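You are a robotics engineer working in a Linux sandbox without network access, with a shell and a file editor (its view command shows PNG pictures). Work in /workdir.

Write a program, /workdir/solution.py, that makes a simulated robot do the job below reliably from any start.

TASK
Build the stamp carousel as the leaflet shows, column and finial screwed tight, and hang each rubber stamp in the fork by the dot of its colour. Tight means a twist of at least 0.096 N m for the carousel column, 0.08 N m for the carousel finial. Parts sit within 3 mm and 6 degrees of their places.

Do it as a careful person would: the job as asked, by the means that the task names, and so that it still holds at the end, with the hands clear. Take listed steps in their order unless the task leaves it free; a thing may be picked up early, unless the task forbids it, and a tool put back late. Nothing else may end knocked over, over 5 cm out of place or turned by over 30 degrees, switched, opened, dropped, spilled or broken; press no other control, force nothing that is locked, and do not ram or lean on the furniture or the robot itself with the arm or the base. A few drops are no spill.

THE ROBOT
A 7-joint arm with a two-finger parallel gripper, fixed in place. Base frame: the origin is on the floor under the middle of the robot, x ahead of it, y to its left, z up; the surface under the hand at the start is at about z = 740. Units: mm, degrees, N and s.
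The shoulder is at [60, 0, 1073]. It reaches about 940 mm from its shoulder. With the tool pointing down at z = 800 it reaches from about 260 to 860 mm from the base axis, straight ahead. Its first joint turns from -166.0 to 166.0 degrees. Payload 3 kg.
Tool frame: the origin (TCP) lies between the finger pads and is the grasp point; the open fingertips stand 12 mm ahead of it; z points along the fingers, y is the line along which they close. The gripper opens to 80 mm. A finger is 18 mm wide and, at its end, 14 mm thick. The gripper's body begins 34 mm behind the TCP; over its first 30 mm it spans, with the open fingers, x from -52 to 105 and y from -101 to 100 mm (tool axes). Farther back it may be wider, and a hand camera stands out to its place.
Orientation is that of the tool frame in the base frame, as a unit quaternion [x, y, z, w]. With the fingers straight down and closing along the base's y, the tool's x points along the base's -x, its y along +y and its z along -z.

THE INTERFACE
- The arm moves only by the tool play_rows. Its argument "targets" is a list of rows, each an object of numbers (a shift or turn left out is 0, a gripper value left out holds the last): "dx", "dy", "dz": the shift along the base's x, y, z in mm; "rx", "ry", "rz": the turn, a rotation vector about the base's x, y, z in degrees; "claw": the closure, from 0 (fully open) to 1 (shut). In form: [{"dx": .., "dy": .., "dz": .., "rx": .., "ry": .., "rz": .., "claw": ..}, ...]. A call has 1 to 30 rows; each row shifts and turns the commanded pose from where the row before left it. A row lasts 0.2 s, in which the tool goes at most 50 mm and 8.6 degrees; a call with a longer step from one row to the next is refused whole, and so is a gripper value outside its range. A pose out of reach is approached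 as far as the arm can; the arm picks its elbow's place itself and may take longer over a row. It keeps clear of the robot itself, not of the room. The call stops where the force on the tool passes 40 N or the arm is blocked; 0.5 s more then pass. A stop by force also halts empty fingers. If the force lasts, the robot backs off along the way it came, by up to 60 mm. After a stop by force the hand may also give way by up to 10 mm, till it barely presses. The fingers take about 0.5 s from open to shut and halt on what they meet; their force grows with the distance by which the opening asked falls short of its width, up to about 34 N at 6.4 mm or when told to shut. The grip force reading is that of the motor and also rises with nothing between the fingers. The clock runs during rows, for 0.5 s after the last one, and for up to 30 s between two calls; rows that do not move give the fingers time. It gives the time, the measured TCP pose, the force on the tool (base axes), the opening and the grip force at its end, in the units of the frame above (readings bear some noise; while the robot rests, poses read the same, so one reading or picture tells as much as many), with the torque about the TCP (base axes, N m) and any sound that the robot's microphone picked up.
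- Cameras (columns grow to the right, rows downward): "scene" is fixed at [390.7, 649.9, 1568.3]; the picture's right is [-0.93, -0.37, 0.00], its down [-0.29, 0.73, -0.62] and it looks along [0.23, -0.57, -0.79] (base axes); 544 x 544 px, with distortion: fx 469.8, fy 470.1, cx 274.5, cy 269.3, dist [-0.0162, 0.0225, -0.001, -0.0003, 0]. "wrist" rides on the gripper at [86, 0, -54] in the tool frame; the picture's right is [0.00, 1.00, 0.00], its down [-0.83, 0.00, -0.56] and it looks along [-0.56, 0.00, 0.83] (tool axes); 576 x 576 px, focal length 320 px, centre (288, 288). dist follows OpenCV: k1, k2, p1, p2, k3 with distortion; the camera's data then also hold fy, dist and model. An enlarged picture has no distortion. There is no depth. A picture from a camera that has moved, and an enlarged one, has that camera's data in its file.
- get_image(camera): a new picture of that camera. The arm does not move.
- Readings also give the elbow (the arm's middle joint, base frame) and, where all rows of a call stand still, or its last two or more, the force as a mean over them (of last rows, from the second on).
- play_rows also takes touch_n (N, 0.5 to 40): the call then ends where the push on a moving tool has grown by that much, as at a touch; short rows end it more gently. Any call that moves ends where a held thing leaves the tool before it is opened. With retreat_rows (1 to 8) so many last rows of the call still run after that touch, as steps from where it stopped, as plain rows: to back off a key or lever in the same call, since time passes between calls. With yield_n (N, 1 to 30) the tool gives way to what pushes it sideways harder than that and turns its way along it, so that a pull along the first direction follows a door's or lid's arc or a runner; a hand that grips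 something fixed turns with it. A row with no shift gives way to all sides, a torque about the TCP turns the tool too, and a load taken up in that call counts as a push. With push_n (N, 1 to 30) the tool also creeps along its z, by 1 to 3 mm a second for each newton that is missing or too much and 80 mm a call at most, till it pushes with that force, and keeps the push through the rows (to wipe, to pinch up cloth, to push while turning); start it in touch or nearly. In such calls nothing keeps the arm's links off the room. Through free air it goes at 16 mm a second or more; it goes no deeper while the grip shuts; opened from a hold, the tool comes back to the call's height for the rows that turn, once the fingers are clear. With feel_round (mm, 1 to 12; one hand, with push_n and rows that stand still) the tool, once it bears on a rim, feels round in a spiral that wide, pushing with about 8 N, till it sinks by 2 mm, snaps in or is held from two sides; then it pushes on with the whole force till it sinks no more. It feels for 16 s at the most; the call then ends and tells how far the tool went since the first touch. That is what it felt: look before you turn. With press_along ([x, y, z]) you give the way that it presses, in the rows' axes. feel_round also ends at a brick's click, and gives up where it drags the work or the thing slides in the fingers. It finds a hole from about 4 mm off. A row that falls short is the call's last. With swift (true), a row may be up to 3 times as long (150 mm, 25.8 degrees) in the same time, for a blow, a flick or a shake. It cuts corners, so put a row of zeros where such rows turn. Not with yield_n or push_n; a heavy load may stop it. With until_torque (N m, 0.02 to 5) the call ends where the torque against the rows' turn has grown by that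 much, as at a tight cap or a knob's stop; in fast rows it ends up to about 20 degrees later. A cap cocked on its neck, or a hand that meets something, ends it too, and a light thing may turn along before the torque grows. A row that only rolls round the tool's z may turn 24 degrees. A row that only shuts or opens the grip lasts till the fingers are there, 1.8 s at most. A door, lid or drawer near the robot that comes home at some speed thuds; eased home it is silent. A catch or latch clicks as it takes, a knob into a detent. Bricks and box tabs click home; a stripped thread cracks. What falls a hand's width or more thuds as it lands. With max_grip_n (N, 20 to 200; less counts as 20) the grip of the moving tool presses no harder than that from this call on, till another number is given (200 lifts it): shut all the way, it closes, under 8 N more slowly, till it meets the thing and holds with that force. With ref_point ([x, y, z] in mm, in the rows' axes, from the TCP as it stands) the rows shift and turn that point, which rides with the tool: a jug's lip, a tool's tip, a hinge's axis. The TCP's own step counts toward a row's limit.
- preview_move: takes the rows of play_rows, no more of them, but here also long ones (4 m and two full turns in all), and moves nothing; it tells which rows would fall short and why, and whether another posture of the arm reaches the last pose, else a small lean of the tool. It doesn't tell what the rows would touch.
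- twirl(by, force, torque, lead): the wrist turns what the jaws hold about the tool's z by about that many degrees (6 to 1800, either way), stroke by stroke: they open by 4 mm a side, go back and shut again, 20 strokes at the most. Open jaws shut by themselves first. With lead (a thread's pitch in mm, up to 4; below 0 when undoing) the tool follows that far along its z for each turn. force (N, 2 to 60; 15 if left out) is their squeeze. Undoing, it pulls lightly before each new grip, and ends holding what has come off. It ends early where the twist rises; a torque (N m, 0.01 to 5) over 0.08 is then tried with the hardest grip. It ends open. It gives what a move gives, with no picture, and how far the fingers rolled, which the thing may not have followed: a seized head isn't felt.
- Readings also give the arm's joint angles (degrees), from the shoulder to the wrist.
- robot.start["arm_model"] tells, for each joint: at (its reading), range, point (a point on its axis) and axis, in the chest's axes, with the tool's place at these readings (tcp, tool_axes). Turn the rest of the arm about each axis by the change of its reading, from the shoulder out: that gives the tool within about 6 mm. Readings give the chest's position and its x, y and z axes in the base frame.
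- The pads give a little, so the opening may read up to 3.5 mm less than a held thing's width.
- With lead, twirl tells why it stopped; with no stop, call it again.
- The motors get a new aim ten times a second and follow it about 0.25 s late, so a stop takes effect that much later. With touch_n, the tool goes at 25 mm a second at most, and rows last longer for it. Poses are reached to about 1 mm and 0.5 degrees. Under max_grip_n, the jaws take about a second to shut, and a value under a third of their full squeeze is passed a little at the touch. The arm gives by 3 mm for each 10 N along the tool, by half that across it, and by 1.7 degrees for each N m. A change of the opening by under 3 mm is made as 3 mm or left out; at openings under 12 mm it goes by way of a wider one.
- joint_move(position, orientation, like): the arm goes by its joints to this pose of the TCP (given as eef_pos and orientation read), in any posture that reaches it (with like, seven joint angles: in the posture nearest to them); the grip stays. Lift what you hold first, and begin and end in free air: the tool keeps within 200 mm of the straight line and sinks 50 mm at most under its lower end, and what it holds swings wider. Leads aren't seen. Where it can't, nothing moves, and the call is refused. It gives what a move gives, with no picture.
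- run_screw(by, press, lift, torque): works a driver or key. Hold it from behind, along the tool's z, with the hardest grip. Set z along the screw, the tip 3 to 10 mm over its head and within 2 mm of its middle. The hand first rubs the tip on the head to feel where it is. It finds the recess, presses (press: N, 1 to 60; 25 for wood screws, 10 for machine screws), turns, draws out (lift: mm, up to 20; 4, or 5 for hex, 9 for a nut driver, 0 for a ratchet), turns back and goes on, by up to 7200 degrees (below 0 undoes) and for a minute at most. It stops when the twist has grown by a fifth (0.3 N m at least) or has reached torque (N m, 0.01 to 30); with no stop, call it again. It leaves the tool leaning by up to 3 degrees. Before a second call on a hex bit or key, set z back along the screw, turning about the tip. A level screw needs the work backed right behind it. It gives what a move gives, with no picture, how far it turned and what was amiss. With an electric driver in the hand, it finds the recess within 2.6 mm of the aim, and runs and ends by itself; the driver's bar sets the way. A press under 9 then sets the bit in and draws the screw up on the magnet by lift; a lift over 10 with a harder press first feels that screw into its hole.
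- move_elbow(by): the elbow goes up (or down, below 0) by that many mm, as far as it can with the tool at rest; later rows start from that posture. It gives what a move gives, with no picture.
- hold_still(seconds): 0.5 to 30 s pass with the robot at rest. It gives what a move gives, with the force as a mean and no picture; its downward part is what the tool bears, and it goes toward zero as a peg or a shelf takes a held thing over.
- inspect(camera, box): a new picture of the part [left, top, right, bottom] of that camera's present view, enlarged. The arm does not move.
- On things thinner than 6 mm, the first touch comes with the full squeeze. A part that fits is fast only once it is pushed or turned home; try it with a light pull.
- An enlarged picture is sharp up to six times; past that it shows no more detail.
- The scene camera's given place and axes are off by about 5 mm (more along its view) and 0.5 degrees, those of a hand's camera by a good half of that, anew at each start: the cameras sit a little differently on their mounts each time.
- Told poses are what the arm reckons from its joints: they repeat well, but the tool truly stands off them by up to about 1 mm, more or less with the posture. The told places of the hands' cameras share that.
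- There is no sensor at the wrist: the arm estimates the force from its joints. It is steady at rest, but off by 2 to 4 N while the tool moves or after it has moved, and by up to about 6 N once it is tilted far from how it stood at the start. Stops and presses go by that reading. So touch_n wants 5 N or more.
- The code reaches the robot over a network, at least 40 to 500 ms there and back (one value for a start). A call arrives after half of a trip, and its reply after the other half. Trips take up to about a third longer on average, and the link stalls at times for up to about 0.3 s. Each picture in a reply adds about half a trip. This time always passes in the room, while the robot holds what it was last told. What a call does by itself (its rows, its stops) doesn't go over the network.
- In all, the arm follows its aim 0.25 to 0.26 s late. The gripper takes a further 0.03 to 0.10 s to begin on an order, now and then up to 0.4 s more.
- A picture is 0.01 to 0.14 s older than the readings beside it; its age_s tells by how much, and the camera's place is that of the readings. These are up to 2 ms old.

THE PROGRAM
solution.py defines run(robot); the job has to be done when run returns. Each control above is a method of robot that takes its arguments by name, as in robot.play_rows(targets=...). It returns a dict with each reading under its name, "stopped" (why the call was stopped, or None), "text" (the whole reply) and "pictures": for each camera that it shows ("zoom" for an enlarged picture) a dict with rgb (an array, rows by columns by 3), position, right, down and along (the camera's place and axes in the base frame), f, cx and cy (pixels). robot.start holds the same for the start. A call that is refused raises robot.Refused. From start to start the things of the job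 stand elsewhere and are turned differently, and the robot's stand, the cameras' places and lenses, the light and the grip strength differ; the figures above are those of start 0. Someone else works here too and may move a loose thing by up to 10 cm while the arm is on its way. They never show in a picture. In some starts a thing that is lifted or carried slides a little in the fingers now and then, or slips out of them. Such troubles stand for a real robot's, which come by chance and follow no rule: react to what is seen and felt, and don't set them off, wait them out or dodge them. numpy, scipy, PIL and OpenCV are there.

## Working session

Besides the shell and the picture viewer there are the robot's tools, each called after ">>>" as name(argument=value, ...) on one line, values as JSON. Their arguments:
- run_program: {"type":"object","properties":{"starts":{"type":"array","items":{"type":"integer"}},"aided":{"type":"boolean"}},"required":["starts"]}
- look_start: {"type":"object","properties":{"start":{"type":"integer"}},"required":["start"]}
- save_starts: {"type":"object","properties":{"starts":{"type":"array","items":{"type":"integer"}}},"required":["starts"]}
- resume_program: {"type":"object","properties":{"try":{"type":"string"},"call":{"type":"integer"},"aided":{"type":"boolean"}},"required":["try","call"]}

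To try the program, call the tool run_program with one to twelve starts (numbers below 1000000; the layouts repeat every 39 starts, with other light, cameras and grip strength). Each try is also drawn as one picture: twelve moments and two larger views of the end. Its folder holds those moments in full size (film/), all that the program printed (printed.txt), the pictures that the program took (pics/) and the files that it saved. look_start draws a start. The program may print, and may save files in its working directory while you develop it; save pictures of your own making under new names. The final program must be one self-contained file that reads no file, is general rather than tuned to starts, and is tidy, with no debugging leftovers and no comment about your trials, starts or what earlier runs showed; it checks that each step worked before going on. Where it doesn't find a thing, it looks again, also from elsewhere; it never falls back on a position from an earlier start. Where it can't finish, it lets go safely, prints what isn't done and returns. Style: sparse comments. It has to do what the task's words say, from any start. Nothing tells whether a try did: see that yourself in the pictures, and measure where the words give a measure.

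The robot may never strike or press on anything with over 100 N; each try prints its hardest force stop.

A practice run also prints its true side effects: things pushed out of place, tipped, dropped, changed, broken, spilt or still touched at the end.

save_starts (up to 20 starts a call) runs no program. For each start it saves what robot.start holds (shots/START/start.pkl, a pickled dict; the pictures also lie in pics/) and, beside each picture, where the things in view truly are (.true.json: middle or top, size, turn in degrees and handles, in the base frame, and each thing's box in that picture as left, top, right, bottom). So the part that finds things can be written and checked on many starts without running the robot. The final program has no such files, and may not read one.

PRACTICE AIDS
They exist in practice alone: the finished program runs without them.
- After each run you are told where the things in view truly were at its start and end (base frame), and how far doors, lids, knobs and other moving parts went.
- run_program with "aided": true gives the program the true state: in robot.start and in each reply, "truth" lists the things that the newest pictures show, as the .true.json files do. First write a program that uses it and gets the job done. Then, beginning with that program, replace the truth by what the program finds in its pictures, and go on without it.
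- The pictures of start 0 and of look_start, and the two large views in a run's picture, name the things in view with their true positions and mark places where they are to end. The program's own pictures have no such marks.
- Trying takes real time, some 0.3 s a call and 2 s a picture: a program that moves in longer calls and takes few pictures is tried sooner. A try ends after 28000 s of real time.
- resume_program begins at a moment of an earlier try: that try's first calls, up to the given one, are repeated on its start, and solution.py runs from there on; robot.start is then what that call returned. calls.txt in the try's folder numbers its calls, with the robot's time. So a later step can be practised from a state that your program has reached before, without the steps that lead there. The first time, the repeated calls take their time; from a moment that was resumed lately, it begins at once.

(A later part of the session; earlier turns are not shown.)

```bash
cd /workdir && cat src/d_cell.py
```

```text
class Cell:
    """The table, what stands on it, and safe ways of moving among it."""

    def __init__(self, robot):
        self.hand = Hand(robot)
        self.arm, self.camera = self.hand.arm, self.hand.camera
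        self.table, self.top = 740.0, None
        self.leaflet, self.wheel, self.foot, self.column, self.finial, self.collar = (
            Part(kind) for kind in ("leaflet", "wheel", "foot", "column", "finial", "collar"))
        self.stamps = [Part("stamp", colour) for colour in PAINTS]
        self.parts = [self.leaflet, self.wheel, self.foot, self.column, *self.stamps, self.finial, self.collar]
        self.held, self.grasp, self.dots = None, None, None
        self.stand_home, self.handled = None, 0

    def others(self, *but):
        names = {part.name for part in (*but, self.held) if part}
        return [part for part in self.parts if part.p is not None and part.name not in names]

    @property
    def assembly(self):
        return [self.foot] + [part for part in self.parts if part.fitted]

    @property
    def loose(self):
        return self.others(self.leaflet, *self.assembly)

    @property
    def front(self):
        return bearing(self.arm.base - self.foot.p)

    def seat(self, part):
        """Where a part's underside belongs, and the top of the pin that it goes over."""
        height = {"column": 0, "wheel": FLANGE_TOP, "collar": FLANGE_TOP + HUB_TOP, "finial": SPINDLE_TOP}[part.kind]
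        pin = STUD_TOP if part.kind == "column" else BOSS_TOP + COLUMN_LENGTH
        return self.foot.p + (BOSS_TOP + height) * Z, self.foot.p + pin * Z

    def fork(self, stamp, radius=SEAT_RADIUS, lift=0.0):
        """The pose of a stamp in line with its fork, label outward."""
        wheel, angle = self.wheel, self.dots.angles[stamp.colour]
        return wheel.world(radius * heading(angle) + (PLATE - KNOB_BASE + lift) * Z), wheel.R @ turn(Z, angle - 90)

    def centre_stand(self, seen):
        """Brings all of the assembly into line with a part of it that was seen."""
        if seen.kind == "wheel":
            self.wheel.p, self.wheel.R = seen.p, seen.R
        for part in self.assembly:
            if part.kind == "stamp":
                part.p, part.R = self.fork(part)
            else:
                part.p = flat(seen.p) + part.p[2] * Z

    def inland(self, point):
        """How far a point is inside the table's edge."""
        return cv2.pointPolygonTest(self.top, (float(point[0]), float(point[1])), True)

    def table_spots(self, radii, spacing, margin):
        spots = [self.arm.base + radius * heading(azimuth) + self.table * Z for radius in radii
                 for azimuth in np.arange(-120, 121, np.degrees(spacing / radius))]
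        return np.array([spot for spot in spots if self.inland(spot) > margin])

    # Clearances

    def gap(self, balls, obstacles, floor_bonus=0.0):
        least = (balls[:, 2] - balls[:, 3]).min() - self.table + floor_bonus
        for part in obstacles:
            size = {"leaflet": 330, "wheel": 110, "column": 80, "foot": 70}.get(part.kind, 45)
            near = balls[np.linalg.norm(balls[:, :3] - part.middle, axis=1) - balls[:, 3] - size < min(least, 40)]
            if len(near):
                least = min(least, (part.distance(near[:, :3]) - near[:, 3]).min())
        return least

    def room(self, p, R, width, obstacles, load=None, q=None, floor_bonus=15):
        """The least gap between the obstacles and the hand, its load (in the tool frame) and the arm."""
        fingers = FINGER_BALLS + [0, width / 2, 0, 0]
        tips = np.vstack([fingers, fingers * [1, -1, 1, 1]] + ([] if load is None else [load]))
        tips, body = (np.c_[p + balls[:, :3] @ R.T, balls[:, 3]] for balls in (tips, HAND_BALLS))
        if q is not None:
            body = np.vstack([body, self.arm.balls(q)])
        return min(self.gap(tips, obstacles, floor_bonus), self.gap(body, obstacles))

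    def load(self, grasp=None):
        grasp = grasp or self.grasp
        return None if grasp is None else np.pad(grasp.hull_points(), ((0, 0), (0, 1)))

    def slide_room(self, p, R, by, width, obstacles, load=None):
        count = 2 + int(norm(by) / 18)
        return min(self.room(p + s * by, R, width, obstacles, load) for s in np.linspace(0, 1, count))

    @staticmethod
    def slides_clear(parts, by, obstacles, margin=8):
        """Whether parts can be shifted without coming within `margin` of an obstacle, or nearer than they are."""
        points = np.vstack([part.hull_points() for part in parts])
        for other in obstacles:
            gaps = [other.distance(points + s * by).min() for s in np.linspace(0, 1, 2 + int(norm(by) / 10))]
            if min(gaps) < min(margin, gaps[0] - 1.5):
                return False
        return True

    # Moving

    def travel(self, p, R, opening=None):
        """Goes to a pose; with a load, over clear table as far as may be."""
        goal_q = self.arm.posture(p, R)
        if goal_q is None:
            raise NoWay("the pose is out of reach")
        if opening is not None:
            self.hand.jaws(opening)
        via = self.detour(p) if self.held else None
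        if via is not None:
            there, on = norm(flat(via - self.hand.p)), norm(flat(p - via))
            via_R = self.arm.forward((on * self.hand.q + there * goal_q) / (there + on))[1]
            height = self.table + CLEAR_HEIGHT + 14 - min((self.load()[:, :3] @ via_R.T)[:, 2].min(), -40)
            print("   via", via, height)  #D
            with contextlib.suppress(NoWay):
                self.cross(flat(via) + height * Z, via_R)
        self.cross(p, R)

    def detour(self, goal):
        """A point to go by so that the load passes over less that it could fall on or off, or None."""
        size = RIM_RADIUS if self.held is self.wheel else 20
        things = np.array([flat(part.middle) for part in self.loose] + [flat(self.arm.base)])
        keep_off = size + (150 if self.wheel.fitted else 70)

        def risk(a, b):
            spots = np.linspace(flat(a), flat(b), 16)
            hazard = 1 + 2 * (np.linalg.norm(spots[:, None] - things, axis=2) < size + 35).sum(1)
            hazard += 10 * (np.linalg.norm(spots - flat(self.foot.p), axis=1) < keep_off)
            hazard += [10 * (self.inland(spot) < 80) for spot in spots]
            return hazard.mean() * norm(flat(b - a))

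        start = self.hand.p
        via = min(self.table_spots(range(380, 781, 50), 50, 80), key=lambda spot: risk(start, spot) + risk(spot, goal))
        return via if risk(start, via) + risk(via, goal) + 250 < risk(start, goal) else None

    def cross(self, p, R):
        """Goes up as far as needed, across by the joints, and down to the pose."""
        hand, obstacles, load = self.hand, self.others(), self.load()
        start_p, start_R = hand.aim
        goal_q = self.arm.posture(p, R)
        if goal_q is None:
            raise NoWay("the pose is out of reach")
        ends = [self.room(*pose, hand.width, obstacles, load, q) for pose, q in ((hand.aim, hand.q), ((p, R), goal_q))]
        if ends[1] < 1:
            raise NoWay("there is no room for the hand there")
        margin = min(20, min(ends) - 3)
        heights = [0] + [h for h in self.table + np.arange(100, 480, 30) if h > min(start_p[2], p[2]) + 10]
        for height, back in itertools.product(heights, (0, 70)):
            ups = [max(height - end[2], 0) * Z for end in (start_p, p)]
            ups = [up - back * unit(flat(end - self.arm.base)) * (norm(up) > 0) for up, end in zip(ups, (start_p, p))]
            from_q = self.arm.solve(start_p + ups[0], start_R, hand.q) if norm(ups[0]) else hand.q
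            to_q = self.arm.solve(p + ups[1], R, goal_q)
            if from_q is None or to_q is None:
                continue
            slides = (self.slide_room(*end, up, hand.width, obstacles, load) for end, up in zip((hand.aim, (p, R)), ups))
            legs = min(slides) >= min(margin, 4) and self.legs(from_q, to_q, obstacles, load, margin)
            if not legs:
                continue
            arrived = not norm(ups[0]) or hand.shift(ups[0])
            for q in legs[:-1]:
                arrived = arrived and hand.joints(*self.arm.forward(q)[:2], q)
            arrived = arrived and hand.joints(p + ups[1], R, to_q)
            self.check(arrived and (not norm(ups[1]) or hand.line(p, R)))
            return
        raise NoWay("no clear way leads to the pose")

    def legs(self, from_q, to_q, obstacles, load, margin):
        """The postures to pass through on a straight way in joint space, or None if it is not clear."""
        path = np.linspace(from_q, to_q, 3 + int(abs(to_q - from_q).max() / 4))
        poses = [self.arm.forward(q)[:2] for q in path]
        tips = np.vstack([cuboid((0,), (-50, 50), (12,))] + ([] if load is None else [load[:, :3]]))
        if min((p + tips @ R.T)[:, 2].min() for p, R in poses) < self.table + CLEAR_HEIGHT:
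            return None
        if any(self.room(*pose, self.hand.width, obstacles, load, q) < margin for pose, q in zip(poses, path)):
            return None
        spots = np.array([p for p, _ in poses])
        stray = np.linalg.norm(spots - np.linspace(spots[0], spots[-1], len(spots)), axis=1).max()
        sag = min(spots[0, 2], spots[-1, 2]) - spots[:, 2].min()
        return list(np.linspace(from_q, to_q, 2 + int(max(stray / 120, sag / 30)))[1:])

    def reach_any(self, poses):
        """Goes to the first of the poses that can be reached, and takes empty fingers out of the camera's way."""
        for p, R in poses:
            if self.room(p, R, 80, self.others()) > 25:
                with contextlib.suppress(NoWay):
                    self.travel(p, R)
                    if not self.held and self.hand.width < 75:
                        self.hand.jaws(80)
                    return True
        return False

    def check(self, arrived=True):
        """Raises if the load is gone or a move was cut short."""
        if self.held and self.hand.width < 3:
            lost, self.held, self.grasp = self.held, None, None
            lost.forget(self.hand.p)
            raise Trouble(f"the {lost.name} slipped out of the fingers")
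        if not arrived:
            raise Trouble(f"a move was cut short: {self.hand.stopped or 'it fell short'}")


class Scout(Cell):
    """Takes pictures and keeps track of where the parts are."""

    def survey(self, sideways=0.0):
        """Pictures of all of the table that lies within reach."""
        views = []
        azimuths = np.arange(-130, 131, 26) + sideways
        near = [(a, 440, 390, -8) for a in azimuths if self.inland(self.arm.base + 620 * heading(a)) > 60]
        far = [(a, 640, 335, -14) for a in azimuths + 13 if self.inland(self.arm.base + 830 * heading(a)) > 60]
        if near and abs(self.hand.q[0] - near[0][0]) > abs(self.hand.q[0] - near[-1][0]):
            near, far = near[::-1], far[::-1]
        for azimuth, radius, height, lean in near + far[::-1]:
            p = self.arm.base + radius * heading(azimuth) + (self.table + height) * Z
            if self.reach_any([(p, tool(azimuth, lean))]):
                views.append(self.hand.picture())
        return views

    def overlook(self, point, side=0.0, height=230.0):
        """A picture of the table round a point, or none."""
        outward = bearing(point - self.arm.base)
        poses = ((flat(point) + (self.table + up) * Z - back * heading(outward), tool(outward + side, lean))
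                 for up in (height, height + 80) for back, lean in ((20, -8), (70, 0), (130, 0), (190, 10), (260, 20)))
        return [self.hand.picture()] if self.reach_any(poses) else []

    def peer_under(self):
        """Pictures of what lies under the mounted wheel."""
        views = []
        for side in (-110, -55, 0, 55, 110, 180):
            away, R = heading(self.front + side), tool(self.front + side + 180)
            if self.reach_any((self.foot.p + out * away + up * Z, R) for out, up in ((165, 170), (120, 230), (70, 250))):
                views.append(self.hand.picture())
        return views

    def views_around(self, part):
        views, outward = [], bearing(part.p - self.arm.base)
        reach = norm(flat(part.p - self.arm.base))
        for side, height, lean in ((0, 300, 0), (-70, 210, 10), (0, 170, 28), (70, 210, 10), (150, 220, -25)):
            p = part.p + height * Z - 0.4 * height * heading(outward + side) * np.tan(np.radians(lean + 15))
            if self.reach_any((p - back * heading(outward), tool(outward + side, lean))
                              for back in max(reach - 780, 0) + np.array([0, 50, 100])):
                views.append(self.hand.close_up(part.world(ring(DOT_RADIUS + 10, 10))))
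        return views

    def chart(self, views, floor, top, screens=()):
        return Chart(views, floor, top.min(0) - 60, top.max(0) + 60, screens)

    def first_look(self):
        pictures, scene = self.hand.robot.start["pictures"], Camera()
        views = [View(pictures["scene"], scene), View(pictures["wrist"], self.camera, self.hand.width)]
        for view in views:
            view.camera.balance([view])
        self.top = Chart(views, self.table, (-500, -1100), (1300, 1100)).top()
        for sideways in (0, 13, 6):
            views = self.survey(sideways)
            self.camera.balance(views)
            self.top = Chart(views, self.table, (-500, -1100), (1300, 1100)).top()
            found = self.chart(views, self.table, self.top).find(self.wheel, [], self.top, least=0.25, props=False)
            if found:
                break
        else:
            raise Trouble("the wheel is not to be seen")
        self.wheel.p, self.wheel.R = found.p, found.R
        self.calibrate(views, [8, 6, 4, 3, 2, 2, 1, 1])
        self.locate(self.parts, views, props=False)
        close = self.views_around(self.wheel)
        self.calibrate(views + close, [4, 3, 2, 1.5, 1, 0.7, 0.6, 0.6])
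        for part in self.others(self.wheel):
            settle(part, views, 5, others=self.others(part, self.leaflet))
        self.dots = Dots(self.wheel, close + views)
        self.search([part for part in self.parts if part.p is None])

    def calibrate(self, views, reaches):
        """Finds from the wheel how the camera sits on the hand and how high the table is."""
        rise = adjust([(self.wheel, views)], [9, 9, 0, 0, 0, 9], reaches, camera=self.camera)
        self.table += rise
        for part in self.others(self.wheel):
            part.p = part.p + rise * Z

    def locate(self, parts, views, least=0.5, props=True):
        """Finds parts in the pictures: on the table or, failing that, on the mounted wheel."""
        screens = [points for part in self.assembly[1:] for _, points in part.pieces()]
        floors = [(self.table, self.top, screens)]
        if self.wheel.fitted:
            rim = self.wheel.world(ring(RIM_RADIUS, PLATE, 24))
            screens.append(rim)
            floors.append((rim[:, 2].mean(), np.float32(rim[:, :2]), ()))
        for part in parts:
            part.forget()
        for floor, top, screens in floors:
            chart = self.chart(views, floor, top, screens)
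            for part in parts:
                if part.p is None and (floor == self.table or part.kind in ("collar", "finial")):
                    found = chart.find(part, self.others(), top, least, props and part not in (self.leaflet, self.foot))
                    if found:
                        part.p, part.R = found.p, found.R
                        if part is self.wheel and self.dots:
                            self.dots.align(part, views)
                    print("   locate", part.name, part.p, part.R[:, 2])  #D

    def search(self, parts):
        """Looks for parts that are not where they were: near there first, then all over the table."""
        for part in parts:
            part.forget()
        near, views = next((part.lost_near for part in parts if part.lost_near is not None), None), []
        looks = [self.survey, lambda: self.survey(13)]
        if self.wheel.fitted:
            looks.insert(0, self.peer_under)
        if near is not None:
            looks.insert(0, lambda: [view for side in (-55, 0, 55) for view in self.overlook(near, side, 290)])
        for look in looks:
            if all(part.p is not None for part in parts):
                return
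            views += look()
            parts += [part for part in self.astray(views) if part not in parts]
            if views:
                missing = [part for part in self.parts if part in parts and part.p is None]
                self.locate(missing, views, 0.5 if look is looks[-1] else 0.6)
        for part in parts:
            part.lost_near = None

    def find_lost(self):
        """Looks for all that has gone missing since the last search: it could lie in the hand's way."""
        self.search([part for part in self.parts if part.p is None and part.lost_near is not None])

    def astray(self, views):
        """Forgets and returns the loose parts that the pictures ought to show in their places, but do not."""
        astray = []
        for part in self.loose:
            others = self.others(part, self.leaflet)
            showing = [view for view in views if view.holds(view.project(part.hull_points()), 15).all()
                       and len(outline(view, part, others)[0]) > 0.7 * len(outline(view, part)[0]) > 20]
            if showing:
                edge, colour = settle(part.at(part.p), showing, 4, others=others)
                if edge < 0.4 or (edge < 0.7 and colour < 0.2):
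                    astray.append(part)
                    print("   astray", part.name, edge, colour)  #D
        for part in astray:
            part.forget()
        return astray

    def sight(self, part):
        """Makes sure of where a part and its neighbours are."""
        for _ in range(3):
            missing = [part] if part.p is None else self.astray(self.overlook(part.p))
            self.search(missing)
            if part.p is None:
                raise Trouble(f"the {part.name} is not to be seen")
            if part not in missing:
                return

    def refind(self, part, span):
        """Takes a close look at a part. Returns the picture, or None if the part is not within `span`."""
        view = self.hand.close_up(part.hull_points(), span + 6)
        others = self.others(part, self.leaflet)
        if span < 4 and len(outline(view, part, others)[0]) < 15:  # hidden from here, but seen a moment ago
            return view
        trial, yaws = part.at(part.p), (-12, -6, 0, 6, 12) if part.kind == "stamp" and span > 4 else (0,)
        edge, colour = settle(trial, [view], span, yaws, others)
        if part is self.wheel:
            edge, colour = settle_wheel(trial, [view], (edge, colour), others)
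        print("   refind", part.name, round(edge, 2), round(colour, 2), trial.p, trial.p - part.p)  #D
        if edge < (0.42 if colour > 0.1 else 0.48):
            return None
        part.p, part.R = trial.p, trial.R
        return view

    # The stand

    def stand_views(self, points):
        """Close-ups of the stand from all round."""
        near = [part for part in self.others(self.leaflet) if norm(flat(part.middle - self.foot.p)) < 130]
        top = max([part.hull_points()[:, 2].max() for part in near] + [self.table + 82])
        views = []
        for side in (-75, 45, 165):
            R = tool(self.front + 180 + side)
            if self.reach_any((flat(self.foot.p) + (top + up) * Z, R) for up in (50, 90)):
                views.append(self.hand.close_up(points))
        if len(views) < 2:
            raise Trouble("the stand cannot be looked at")
        return views

    def look_at(self, part, span=6, tip=0.2):
        """The pose of a part of the stand, or None if it is not within `span` of its place."""
        points = {"wheel": ring(DOT_RADIUS + 10, 10), "column": ring(18, 50) + [COLUMN_LENGTH * Z]}.get(part.kind)
        views, trial = self.stand_views(part.world(points) if points else part.hull_points()), part.at(part.p)
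        above = [other for other in self.others(part, self.leaflet)
                 if other.middle[2] > part.middle[2] or (other.kind == "stamp" and other.fitted)]
        yaws = range(-15, 19, 3) if part is self.wheel else (0,)
        seek(trial, views, span, span / 6, [turn(Z, yaw) for yaw in yaws], others=above)
        adjust([(trial, views)], [3, 3, 4, tip, tip, 8], [4, 3, 2, 1.5, 1, 0.7, 0.6, 0.6], others=above)
        edge, _ = agreement(trial, views, above)
        print("   look", part.name, round(edge, 2), trial.p, trial.p - part.p, trial.R[:, 2])  #D
        if edge < (0.62 if part in (self.collar, self.finial) else 0.47):
            return None
        if part is self.wheel:
            self.dots.align(trial, views, above)
        return trial

    def seek_stand(self):
        """Looks all over the table for a stand that is not where it was."""
        part, floor = (self.wheel, self.wheel.p[2]) if self.wheel.fitted else (self.foot, self.table)
        for sideways in (0, 13):
            found = self.chart(self.survey(sideways), floor, self.top).find(part, self.loose, self.top, props=False)
            if found:
                if part.p is None:
                    part.p = found.p
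                return self.centre_stand(found)
        raise Trouble("the stand is not to be seen")

    def find_stand(self):
        """Measures where the axis of the stand is."""
        part = self.wheel if self.wheel.fitted else self.column if self.column.fitted else self.foot
        for span in (8, 24, 10):
            if self.foot.p is None or span == 10:
                self.seek_stand()
            seen = self.look_at(part, span, 1 if part is self.wheel else 0.1)
            if seen:
                return self.centre_stand(seen)
        raise Trouble("the stand is not to be seen")
```

```bash
cd /workdir && cat src/e_handle.py
```

```text
class Grip(typing.NamedTuple):
    """A way of taking a part: how the hand is turned and leant, and how steeply it comes in."""
    spin: float
    lean: float
    slant: float = 0.0

    def spot(self, part):
        """The height along the part at which it is gripped, and its diameter there."""
        by_shaft = part.kind == "column" and not part.upright and abs(self.lean) < 25
        return (60, 22.7) if by_shaft else GRIPS[part.kind]

    def pose(self, part):
        height, _ = self.spot(part)
        least = 1.5 + 9 * abs(heading(self.lean)).sum() + (PLATE + 1 if part.kind == "wheel" else 0)
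        if part.upright:
            R, pads = part.R @ tool(self.spin - 90, self.lean), part.world(max(height, least) * Z)
        else:
            R, pads = tool(bearing(part.R[:, 2]) + self.spin, self.lean), part.world(height * Z)
            pads[2] = max(pads[2], part.lowest + least)
        return pads - 3 * R[:, 2], R

    def way_out(self, R):
        return 70 * unit(Z - self.slant * unit(flat(R[:, 2])))

    def grasp(self, part):
        p, R = self.pose(part)
        return part.at((part.p - p) @ R, R.T @ part.R)

    @staticmethod
    def choices(part):
        """Groups of grips, the plainest first."""
        if part.upright:
            return [[Grip(spin, lean, slant) for spin in range(-165, 181, 15)]
                    for lean, slant in ((0, 0), (-12, 0), (-22, 0), (-32, 0), (-42, 0), (-52, 0), (25, 0),
                                        (-45, 1), (-60, 4))]
        if part.kind == "collar":
            return []
        return [[Grip(spin, lean, slant) for spin in spins] for spins, lean, slant in (
            ((0,), -45, 0), ((0,), -37, 0), ((0,), -52, 0), ((0,), -45, 1), ((0, 180), 0, 0), ((0, 180), -15, 0),
            ((0, 180), 15, 0), ((0, 180), -30, 0), ((180,), -45, 0), ((0, 180), 30, 0))]


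def any_grip(grip, part, quick=False):
    return True


def plain_grip(grip, part, quick=False):
    return not grip.slant and grip.lean > -35


def righting_grip(grip, part, quick=False):
    """A grip with which the part can be put down upright."""
    return part.upright or (grip.spin == 0 and grip.lean < -44)


class Handler(Scout):
    """Picks parts up, measures them in the hand, puts them down and clears the way to them."""

    def workable(self, p, R, way, width, obstacles, load=None, beneath=(), margin=4):
        """A merit for working at a pose that is entered and left along `way`, or None if that cannot be done."""
        q = self.arm.posture(p, R)
        if q is None or (beneath and self.room(p, R, width, beneath, floor_bonus=2) < 0):
            return None
        room = self.room(p, R, width, obstacles, load, q)
        if room < margin or self.arm.posture(p + way, R) is None:
            return None
        room = min(room, self.slide_room(p, R, way, width, obstacles, load))
        return None if room < margin else min(room, 16) - self.arm.strain(q)

    def grip_merit(self, part, grip, obstacles, margin=4):
        p, R = grip.pose(part)
        way, points = grip.way_out(R), part.hull_points()
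        beneath = [other for other in obstacles if other.kind in ("foot", "wheel") and other.distance(points).min() < 3]
        clear = [other for other in obstacles if other not in beneath]
        merit = self.workable(p, R, way, grip.spot(part)[1] + 16, clear, None, beneath + [part], margin)
        return merit if merit is not None and self.slides_clear([part], way, clear, 0) else None

    def best_grip(self, part, suits, obstacles=None, first=False):
        """The best grip on the part for which `suits(grip, part)` holds, or None."""
        obstacles = self.others(part) if obstacles is None else obstacles
        best = (-np.inf, None)
        for rank, group in enumerate(Grip.choices(part)):
            if best[0] > 8 - 4 * rank:
                break
            for grip in group:
                merit = self.grip_merit(part, grip, obstacles) if suits(grip, part, quick=True) else None
                if merit is not None:
                    merit -= 4 * rank + 8 * part.failed_grips.count(grip) + abs(grip.spin) / 6 * (part.kind == "stamp")
                    if merit > best[0] and suits(grip, part):
                        best = (merit, grip)
                        if first:
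                            return grip
        return best[1]

    def carrying(self, p, R, grasp=None):
        """The tool pose that brings the held part to a pose."""
        grasp = grasp or self.grasp
        tool_R = R @ grasp.R.T
        return p - tool_R @ grasp.p, tool_R

    def track(self):
        self.held.p, self.held.R = self.hand.p + self.hand.R @ self.grasp.p, self.hand.R @ self.grasp.R

    def measure_grasp(self, view=None):
        """Finds how the held part sits in the fingers."""
        self.check()
        self.track()
        hand, part = self.hand, self.held
        spins = [turn(part.R[:, 2], a) for a in (range(-21, 22, 3) if part.kind in ("wheel", "stamp") else (0,))]
        others = [self.wheel] if self.wheel.fitted and part.kind == "stamp" else []
        view, best = view or hand.close_up(part.hull_points(), 8), (0.45, None)
        for span, tips in ((0, ()), (4, range(-12, 13, 4)), (16, range(-32, 33, 4))):
            if span > 4:
                view = hand.close_up(part.hull_points(), 25)
                self.check()
            trial, R = part.at(part.p), view.hand_R
            if span:
                turns = [turn(R[:, 1], tip) @ spin for tip in tips for spin in spins]
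                seek(trial, [view], span, 2, turns, R.T[::2], view.hand_p, others)
            adjust([(trial, [view])], [3, 0.6, 3, 0.7, 4, 2], [3, 2, 1.5, 1, 0.7, 0.6, 0.6], R, others)
            edge, _ = agreement(trial, [view], others)
            print("   grasp", part.name, span, round(edge, 2), (trial.p - part.p) @ R, rotvec(trial.R @ part.R.T) @ R)  #D
            if edge > best[0]:
                best = (edge + 0.03, trial)
            if best[0] > (0.63 if span else 0.8):
                break
        if best[1] is None:
            raise Trouble(f"the {part.name} does not sit in the fingers as it should")
        self.grasp = part.at((best[1].p - hand.p) @ hand.R, hand.R.T @ best[1].R)
        self.track()
        return view

    # Picking up

    def fetch(self, part, suits):
        """Picks a part up with a grip that suits, moving it or what is in its way first if need be."""
        def handy(moved):
            lying_stamp = moved.kind == "stamp" and not moved.upright
            return self.best_grip(moved, righting_grip if lying_stamp else suits, first=True)

        for _ in range(10):
            self.sight(part)
            grip = self.best_grip(part, suits)
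            print("   fetch", part.name, part.p, part.R[:, 2], grip)  #D
            if grip:
                if self.take(part, grip):
                    return
            elif not (self.relay(part, handy)
                      or self.make_room(part, lambda rest: self.best_grip(part, any_grip, rest, first=True)
                                        or self.topple_plan(part, rest))
                      or self.drag(part)
                      or self.make_room(part, lambda rest: self.drag_plan(part, rest))):
                break
        raise Trouble(f"the {part.name} cannot be got at")

    def take(self, part, grip):
        """Picks the part up. Returns False if a closer look calls for another grip."""
        hand, (height, diameter), (p, R) = self.hand, grip.spot(part), grip.pose(part)
        way = grip.way_out(R)
        part.failed_grips.append(grip)
        self.travel(p + way, R, diameter + 16)
        view = self.refind(part, 8)
        if not view:
            before = part.middle
            self.search([part])
            if part.p is None or norm(part.middle - before) > 8:
                part.failed_grips.pop()
            return False
        if part.kind == "stamp" and not part.label_known:
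            read_label(part, view)
        if norm(rotvec(grip.pose(part)[1] @ R.T)) > 30:
            part.failed_grips.pop()
            return False
        if self.grip_merit(part, grip, self.others(part), margin=2) is None:
            return False
        self.close_on(part, grip, way)
        part.failed_grips.pop()
        self.check(hand.shift(6 * Z, 20) and hand.shift(way, 60))
        view = self.measure_grasp()
        # The fingers centre what they hold, so a sideways offset is the camera's.
        self.camera.mount[0] -= np.clip((part.world(height * Z) - view.hand_p) @ view.hand_R[:, 1], -1, 1)
        return True

    def close_on(self, part, grip, way):
        """Comes down on a part against `way` and shuts the fingers on it."""
        hand, opening, (height, diameter) = self.hand, self.hand.width, grip.spot(part)
        p, R = grip.pose(part)
        self.check(hand.line(p + way, R, 70))
        reached = hand.line(p, R, 25, touch_n=12) and self.refind(part, 3)
        if reached:
            p, R = grip.pose(part)
            reached = norm(p - hand.aim[0]) < 1.2 or (hand.line(p, R, 20, touch_n=12) and self.refind(part, 3))
        if not (reached and hand.shut_on(diameter)):
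            hand.jaws(opening)
            hand.shift(way, 60)
            raise Trouble(f"the fingers did not close on the {part.name}")
        self.handled += 1
        self.held, self.grasp = part, part.at((part.p - hand.p) @ hand.R, hand.R.T @ part.R)
        self.grasp.p -= self.grasp.world(height * Z)[1] * Y

    # Putting down

    def let_go(self, rise=60):
        hand = self.hand
        self.track()
        hand.jaws(hand.width + 10)
        self.held, self.grasp = None, None
        self.check(hand.shift(20 * Z, 30) and hand.shift((rise - 20) * Z, 80))

    def free_spots(self, part):
        """Places on the table, away from its edge, from the stand and from all else; the nearest first."""
        size = {"wheel": 112, "column": 85}.get(part.kind, 35)
        spots = self.table_spots(range(400, 741, 40), 40, max(size + 25, 110))
        gaps = np.min([other.distance(spots + 5 * Z) for other in self.others(part)], axis=0) - size
        if self.foot.p is not None:
            gaps = np.minimum(gaps, np.linalg.norm(spots - self.foot.p, axis=1) - size - 160)
        costs = np.linalg.norm(spots - part.middle, axis=1) / 4 - np.minimum(gaps, 90)
        return [spots[i] for i in np.argsort(costs) if gaps[i] > 22]

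    def attitudes(self):
        """Ways in which the held part may be put down, the better first: as it is let go, and as it then rests."""
        kind, held = self.held.kind, DOWN @ self.grasp.R
        for goal in {"column": (X, -X, Z), "wheel": (Z,), "collar": (Z,)}.get(kind, (Z, X, -X)):
            tilt = rotvec(swing(held[:, 2], goal))
            for short in sorted({0, ROCKS.get(kind, 0) * goal[2]}):
                if 0 <= norm(tilt) - short < 63:
                    yield turn(unit(tilt), norm(tilt) - short) @ held, turn(tilt) @ held

    def parking(self, good):
        """A pose on the table that the held part can be brought to, such that `good` holds once it rests."""
        def placed(spot, R):
            trial = self.held.at(np.zeros(3), R)
            return trial.at(spot - flat(trial.middle) - trial.lowest * Z)

        obstacles, load = self.others(), self.load()
        for (attitude, rest), spot in itertools.product(self.attitudes(), self.free_spots(self.held)[:60:3]):
            merits = {}
            for yaw in range(0, 360, 20):
                trial = placed(spot, turn(Z, yaw) @ attitude)
                pose = self.carrying(trial.p, trial.R)
                merit = self.workable(*pose, 60 * Z, 40, obstacles, load)
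                if merit is not None and self.room(*pose, 40, [], floor_bonus=2) > 0:
                    merits[yaw] = merit
            for yaw in sorted(merits, key=merits.get, reverse=True)[:6]:
                if good(placed(spot, turn(Z, yaw) @ rest)):
                    return placed(spot, turn(Z, yaw) @ attitude)
        return None

    def put_down(self, good=bool):
        """Sets the held part down on a free spot, if possible one for which `good` holds."""
        part, hand = self.held, self.hand
        goal = self.parking(good) or self.parking(bool)
        if goal is None:
            raise Trouble(f"there is no room to put the {part.name} down")
        print("   park", part.name, goal.p, goal.R[:, 2])  #D
        self.travel(*self.carrying(goal.p + 30 * Z, goal.R))
        with contextlib.suppress(Trouble):
            self.measure_grasp()
        if part is not self.held:
            raise Trouble(f"the {part.name} slipped out of the fingers")
        hand.line(*self.carrying(goal.p + 8 * Z, goal.R), 40)
        hand.line(*self.carrying(goal.p - 0.7 * Z, goal.R), 8, touch_n=7)
        self.check()
        self.let_go()
        part.p, part.R, part.label_known = goal.p, goal.R, False
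        if part.R[2, 2] < 0.9995:
            self.search([part])

    def release(self):
        """Sets a held part down, right where it is if there is no better way."""
        with contextlib.suppress(Trouble):
            self.put_down()
        if self.held:
            part = self.held
            self.track()
            self.hand.shift((self.table - 3 - part.lowest) * Z, 25, touch_n=7)
            self.let_go()
            part.forget()

    # Clearing the way

    def relay(self, part, good=bool):
        """Moves a part to a place for which `good` holds. Returns False if there is no grip on it."""
        if part.form == "collar on edge":
            return self.topple(part)
        grip = self.best_grip(part, righting_grip) or (not part.upright and self.best_grip(part, any_grip))
        print("   relay", part.name, grip)  #D
        if grip and self.take(part, grip):
            self.put_down(good)
            if not part.upright:
                part.failed_grips.append(grip)
        return bool(grip)

    def make_room(self, part, free):
        """Moves a neighbour, the wheel or the stand so that `free(obstacles)` comes true. False if there is no way."""
        def without(group):
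            along = () if stand not in group else self.assembly if self.finial.fitted else [self.collar]
            return self.others(part, *group, *along)

        def clear(other, rest):
            if other is not stand:
                return self.relay(other, lambda moved: free(rest + [moved]))
            return self.shift_stand(lambda moved: free(rest + moved)) if self.finial.fitted else self.take_off_wheel()

        stand = self.wheel if self.wheel.fitted and part.lowest < self.table + 25 else None
        near = [other for other in self.loose if other is not part and norm(other.middle - part.middle) < 300]
        near = sorted(near, key=lambda other: norm(other.middle - part.middle))[:4] + [stand] * bool(stand)
        if not free(without(near)):
            return False
        groups, enough = [group for count in range(1, 6) for group in itertools.combinations(near, count)], []
        for group in sorted(groups, key=lambda group: stand in group):
            rest = without(group)
            if not any(fewer <= set(group) for fewer in enough) and free(rest):
                enough.append(set(group))
                print("   make room", part.name, [other.name for other in group])  #D
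                if any(clear(other, rest) for other in group):
                    return True
        return False

    def take_off_wheel(self):
        for part in (self.collar, self.wheel):
            if part.fitted:
                part.fitted = False
                self.relay(part)
        raise Trouble("the wheel had to come off again")

    def topple_plan(self, part, obstacles):
        """How to nudge a collar that stands on its edge: the tool's pose and the shift, or None."""
        ways = itertools.product((0, -20, -40), range(0, 360, 45), (1, -1)) if part.form == "collar on edge" else ()
        for lean, spin, side in ways:
            R, by = tool(bearing(part.p - self.arm.base) + spin, lean), 28 * side * unit(flat(part.R[:, 2]))
            p = part.middle + 4 * Z - by - R @ [-9 * (lean < 0), 0, 12]
            if all(self.workable(end, R, 70 * Z, 0, around) is not None
                   for end, around in ((p, obstacles + [part]), (p + by, obstacles))):
                return p, R, by
        return None

    def topple(self, part):
        """Lays a collar flat. Returns False if there is no way to."""
        hand, plan = self.hand, self.topple_plan(part, self.others(part))
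        print("   topple", plan and plan[2])  #D
        if plan:
            p, R, by = plan
            self.travel(p + 70 * Z, R, 0)
            if hand.line(p, R, 25, touch_n=10):
                hand.shift(by, 15, touch_n=10)
            self.check(hand.shift(70 * Z, 60))
            self.search([part])
        return bool(plan)

    def drag_plan(self, part, obstacles):
        """How to draw a part to a better place under the fingertips: the tool's pose and the shift, or None."""
        def comfort(by):
            point = part.middle + by
            reach, gaps = norm(flat(point - self.arm.base)), [other.distance(point[None])[0] for other in obstacles]
            return min(gaps + [self.inland(point), 110]) - max(reach - 780, 420 - reach, 0) - norm(by) / 5

        height, diameter = Grip(0, 0).spot(part)
        top = 2 * part.middle - part.p if part.upright else part.world(height * Z) + diameter / 2 * Z
        spots = part.world(ring(84, PLATE, 10)) if part is self.wheel else [top]
        shifts = [length * heading(angle) for length in (45, 90) for angle in range(0, 360, 20)]
        for by in sorted(shifts, key=comfort, reverse=True):
            if part.lowest > self.table + 25 or comfort(by) < comfort(0) + 10:
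                break
            if self.slides_clear([part], by, obstacles):
                spot = max(spots, key=lambda point: point @ by)
                for lean, spin in itertools.product((0, -15, -30, -45), (0, -45, 45, -90, 90, 180)):
                    R = tool(bearing(by) + spin, lean)
                    p = spot - R @ [-9 * (lean < 0), 0, 12]
                    if (self.slide_room(p, R, by, 0, obstacles) > 6
                            and all(self.workable(end, R, 70 * Z, 0, obstacles) is not None for end in (p, p + by))):
                        return p, R, by
        return None

    def drag(self, part):
        """Draws a part that cannot be gripped along the table. Returns False if there is no way to."""
        hand, plan = self.hand, self.drag_plan(part, self.others(part))
        if plan is None:
            return False
        p, R, by = plan
        self.travel(p + 70 * Z, R, 0)
        self.check(hand.line(p + 20 * Z, R, 70))
        hand.line(p - 3 * Z, R, 15, touch_n=7)
        count = int(norm(by) / 5)
        rows = [{}] * 4 + [{"dx": by[0] / count, "dy": by[1] / count}] * count
        hand.call("play_rows", targets=rows, push_n=12, press_along=[0, 0, -1])
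        print("   dragged", part.name, by, hand.p - p, hand.force, hand.stopped)  #D
        self.check(hand.shift(80 * Z, 60))
        part.p = part.p + by
        self.search([part])
        return True

    def stand_hold(self, by):
        """The tool's pose for carrying the stand by its finial along `by`, or None."""
        p, obstacles = self.seat(self.finial)[0] + 14 * Z, self.others(*self.assembly)
        if self.slides_clear(self.assembly, by, obstacles):
            for R in (tool(self.front + 180 + spin) for spin in (0, 45, -45, 90, -90)):
                if all(self.workable(p + share * by, R, 50 * Z, 40, obstacles) is not None for share in (0, 0.5, 1)):
                    return p, R
        return None

    def shift_stand(self, good):
        """Moves the stand to a place where `good` holds for its parts. Returns False if there is none."""
        def cost(by):
            centre = self.foot.p + by
            reach = norm(flat(centre - self.arm.base))
            crowd = sum(max(190 - other.distance(centre[None] + 60 * Z)[0], 0) for other in self.others(*self.assembly))
            return norm(by) + 2 * crowd + 3 * max(reach - 700, 540 - reach, 0)

        shifts = [length * heading(angle) for length in (60, 100, 140, 180) for angle in range(0, 360, 20)]
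        for by in sorted(shifts, key=cost):
            if (self.inland(self.foot.p + by) > 130 and self.stand_hold(by)
                    and good([part.at(part.p + by) for part in self.assembly])):
                self.move_stand(self.foot.p + by)
                return True
        return False

    def move_stand(self, goal):
        """Carries the stand, just off the table, to a place."""
        hand, diameter = self.hand, GRIPS["finial"][1]
        self.stand_home = self.foot.p if self.stand_home is None else self.stand_home
        self.find_stand()
        for _ in range(4):
            by = flat(goal - self.foot.p)
            hold = self.stand_hold(by)
            if hold is None:
                break
            p, R = hold
            self.travel(p + 45 * Z, R, diameter + 18)
            if hand.line(p, R, 25, touch_n=12) and hand.shut_on(diameter):
                self.bear_stand(by)
                self.centre_stand(self.foot.at(flat(hand.p)))
            hand.jaws(diameter + 18)
            self.check(hand.shift(60 * Z, 60))
            self.find_stand()
            if norm(goal - self.foot.p) < 12:
                return
        raise Trouble("the stand cannot be moved")

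    def bear_stand(self, by):
        """Shifts the gripped stand in short steps, and stops once its weight is no longer felt."""
        hand, count = self.hand, 1 + int(norm(by) / 14)
        bare = hand.force[2]
        for step in [10 * Z] + [by / count] * count:
            if not hand.shift(step, 20) or hand.force[2] > bare - 5:
                hand.shift(-flat(step) / 2, 20)
                break
        print("   stand borne", by, bare, hand.force, hand.width, hand.stopped)  #D
        hand.shift(-10 * Z, 6, touch_n=max(bare - hand.force[2], 0) + 6)
```

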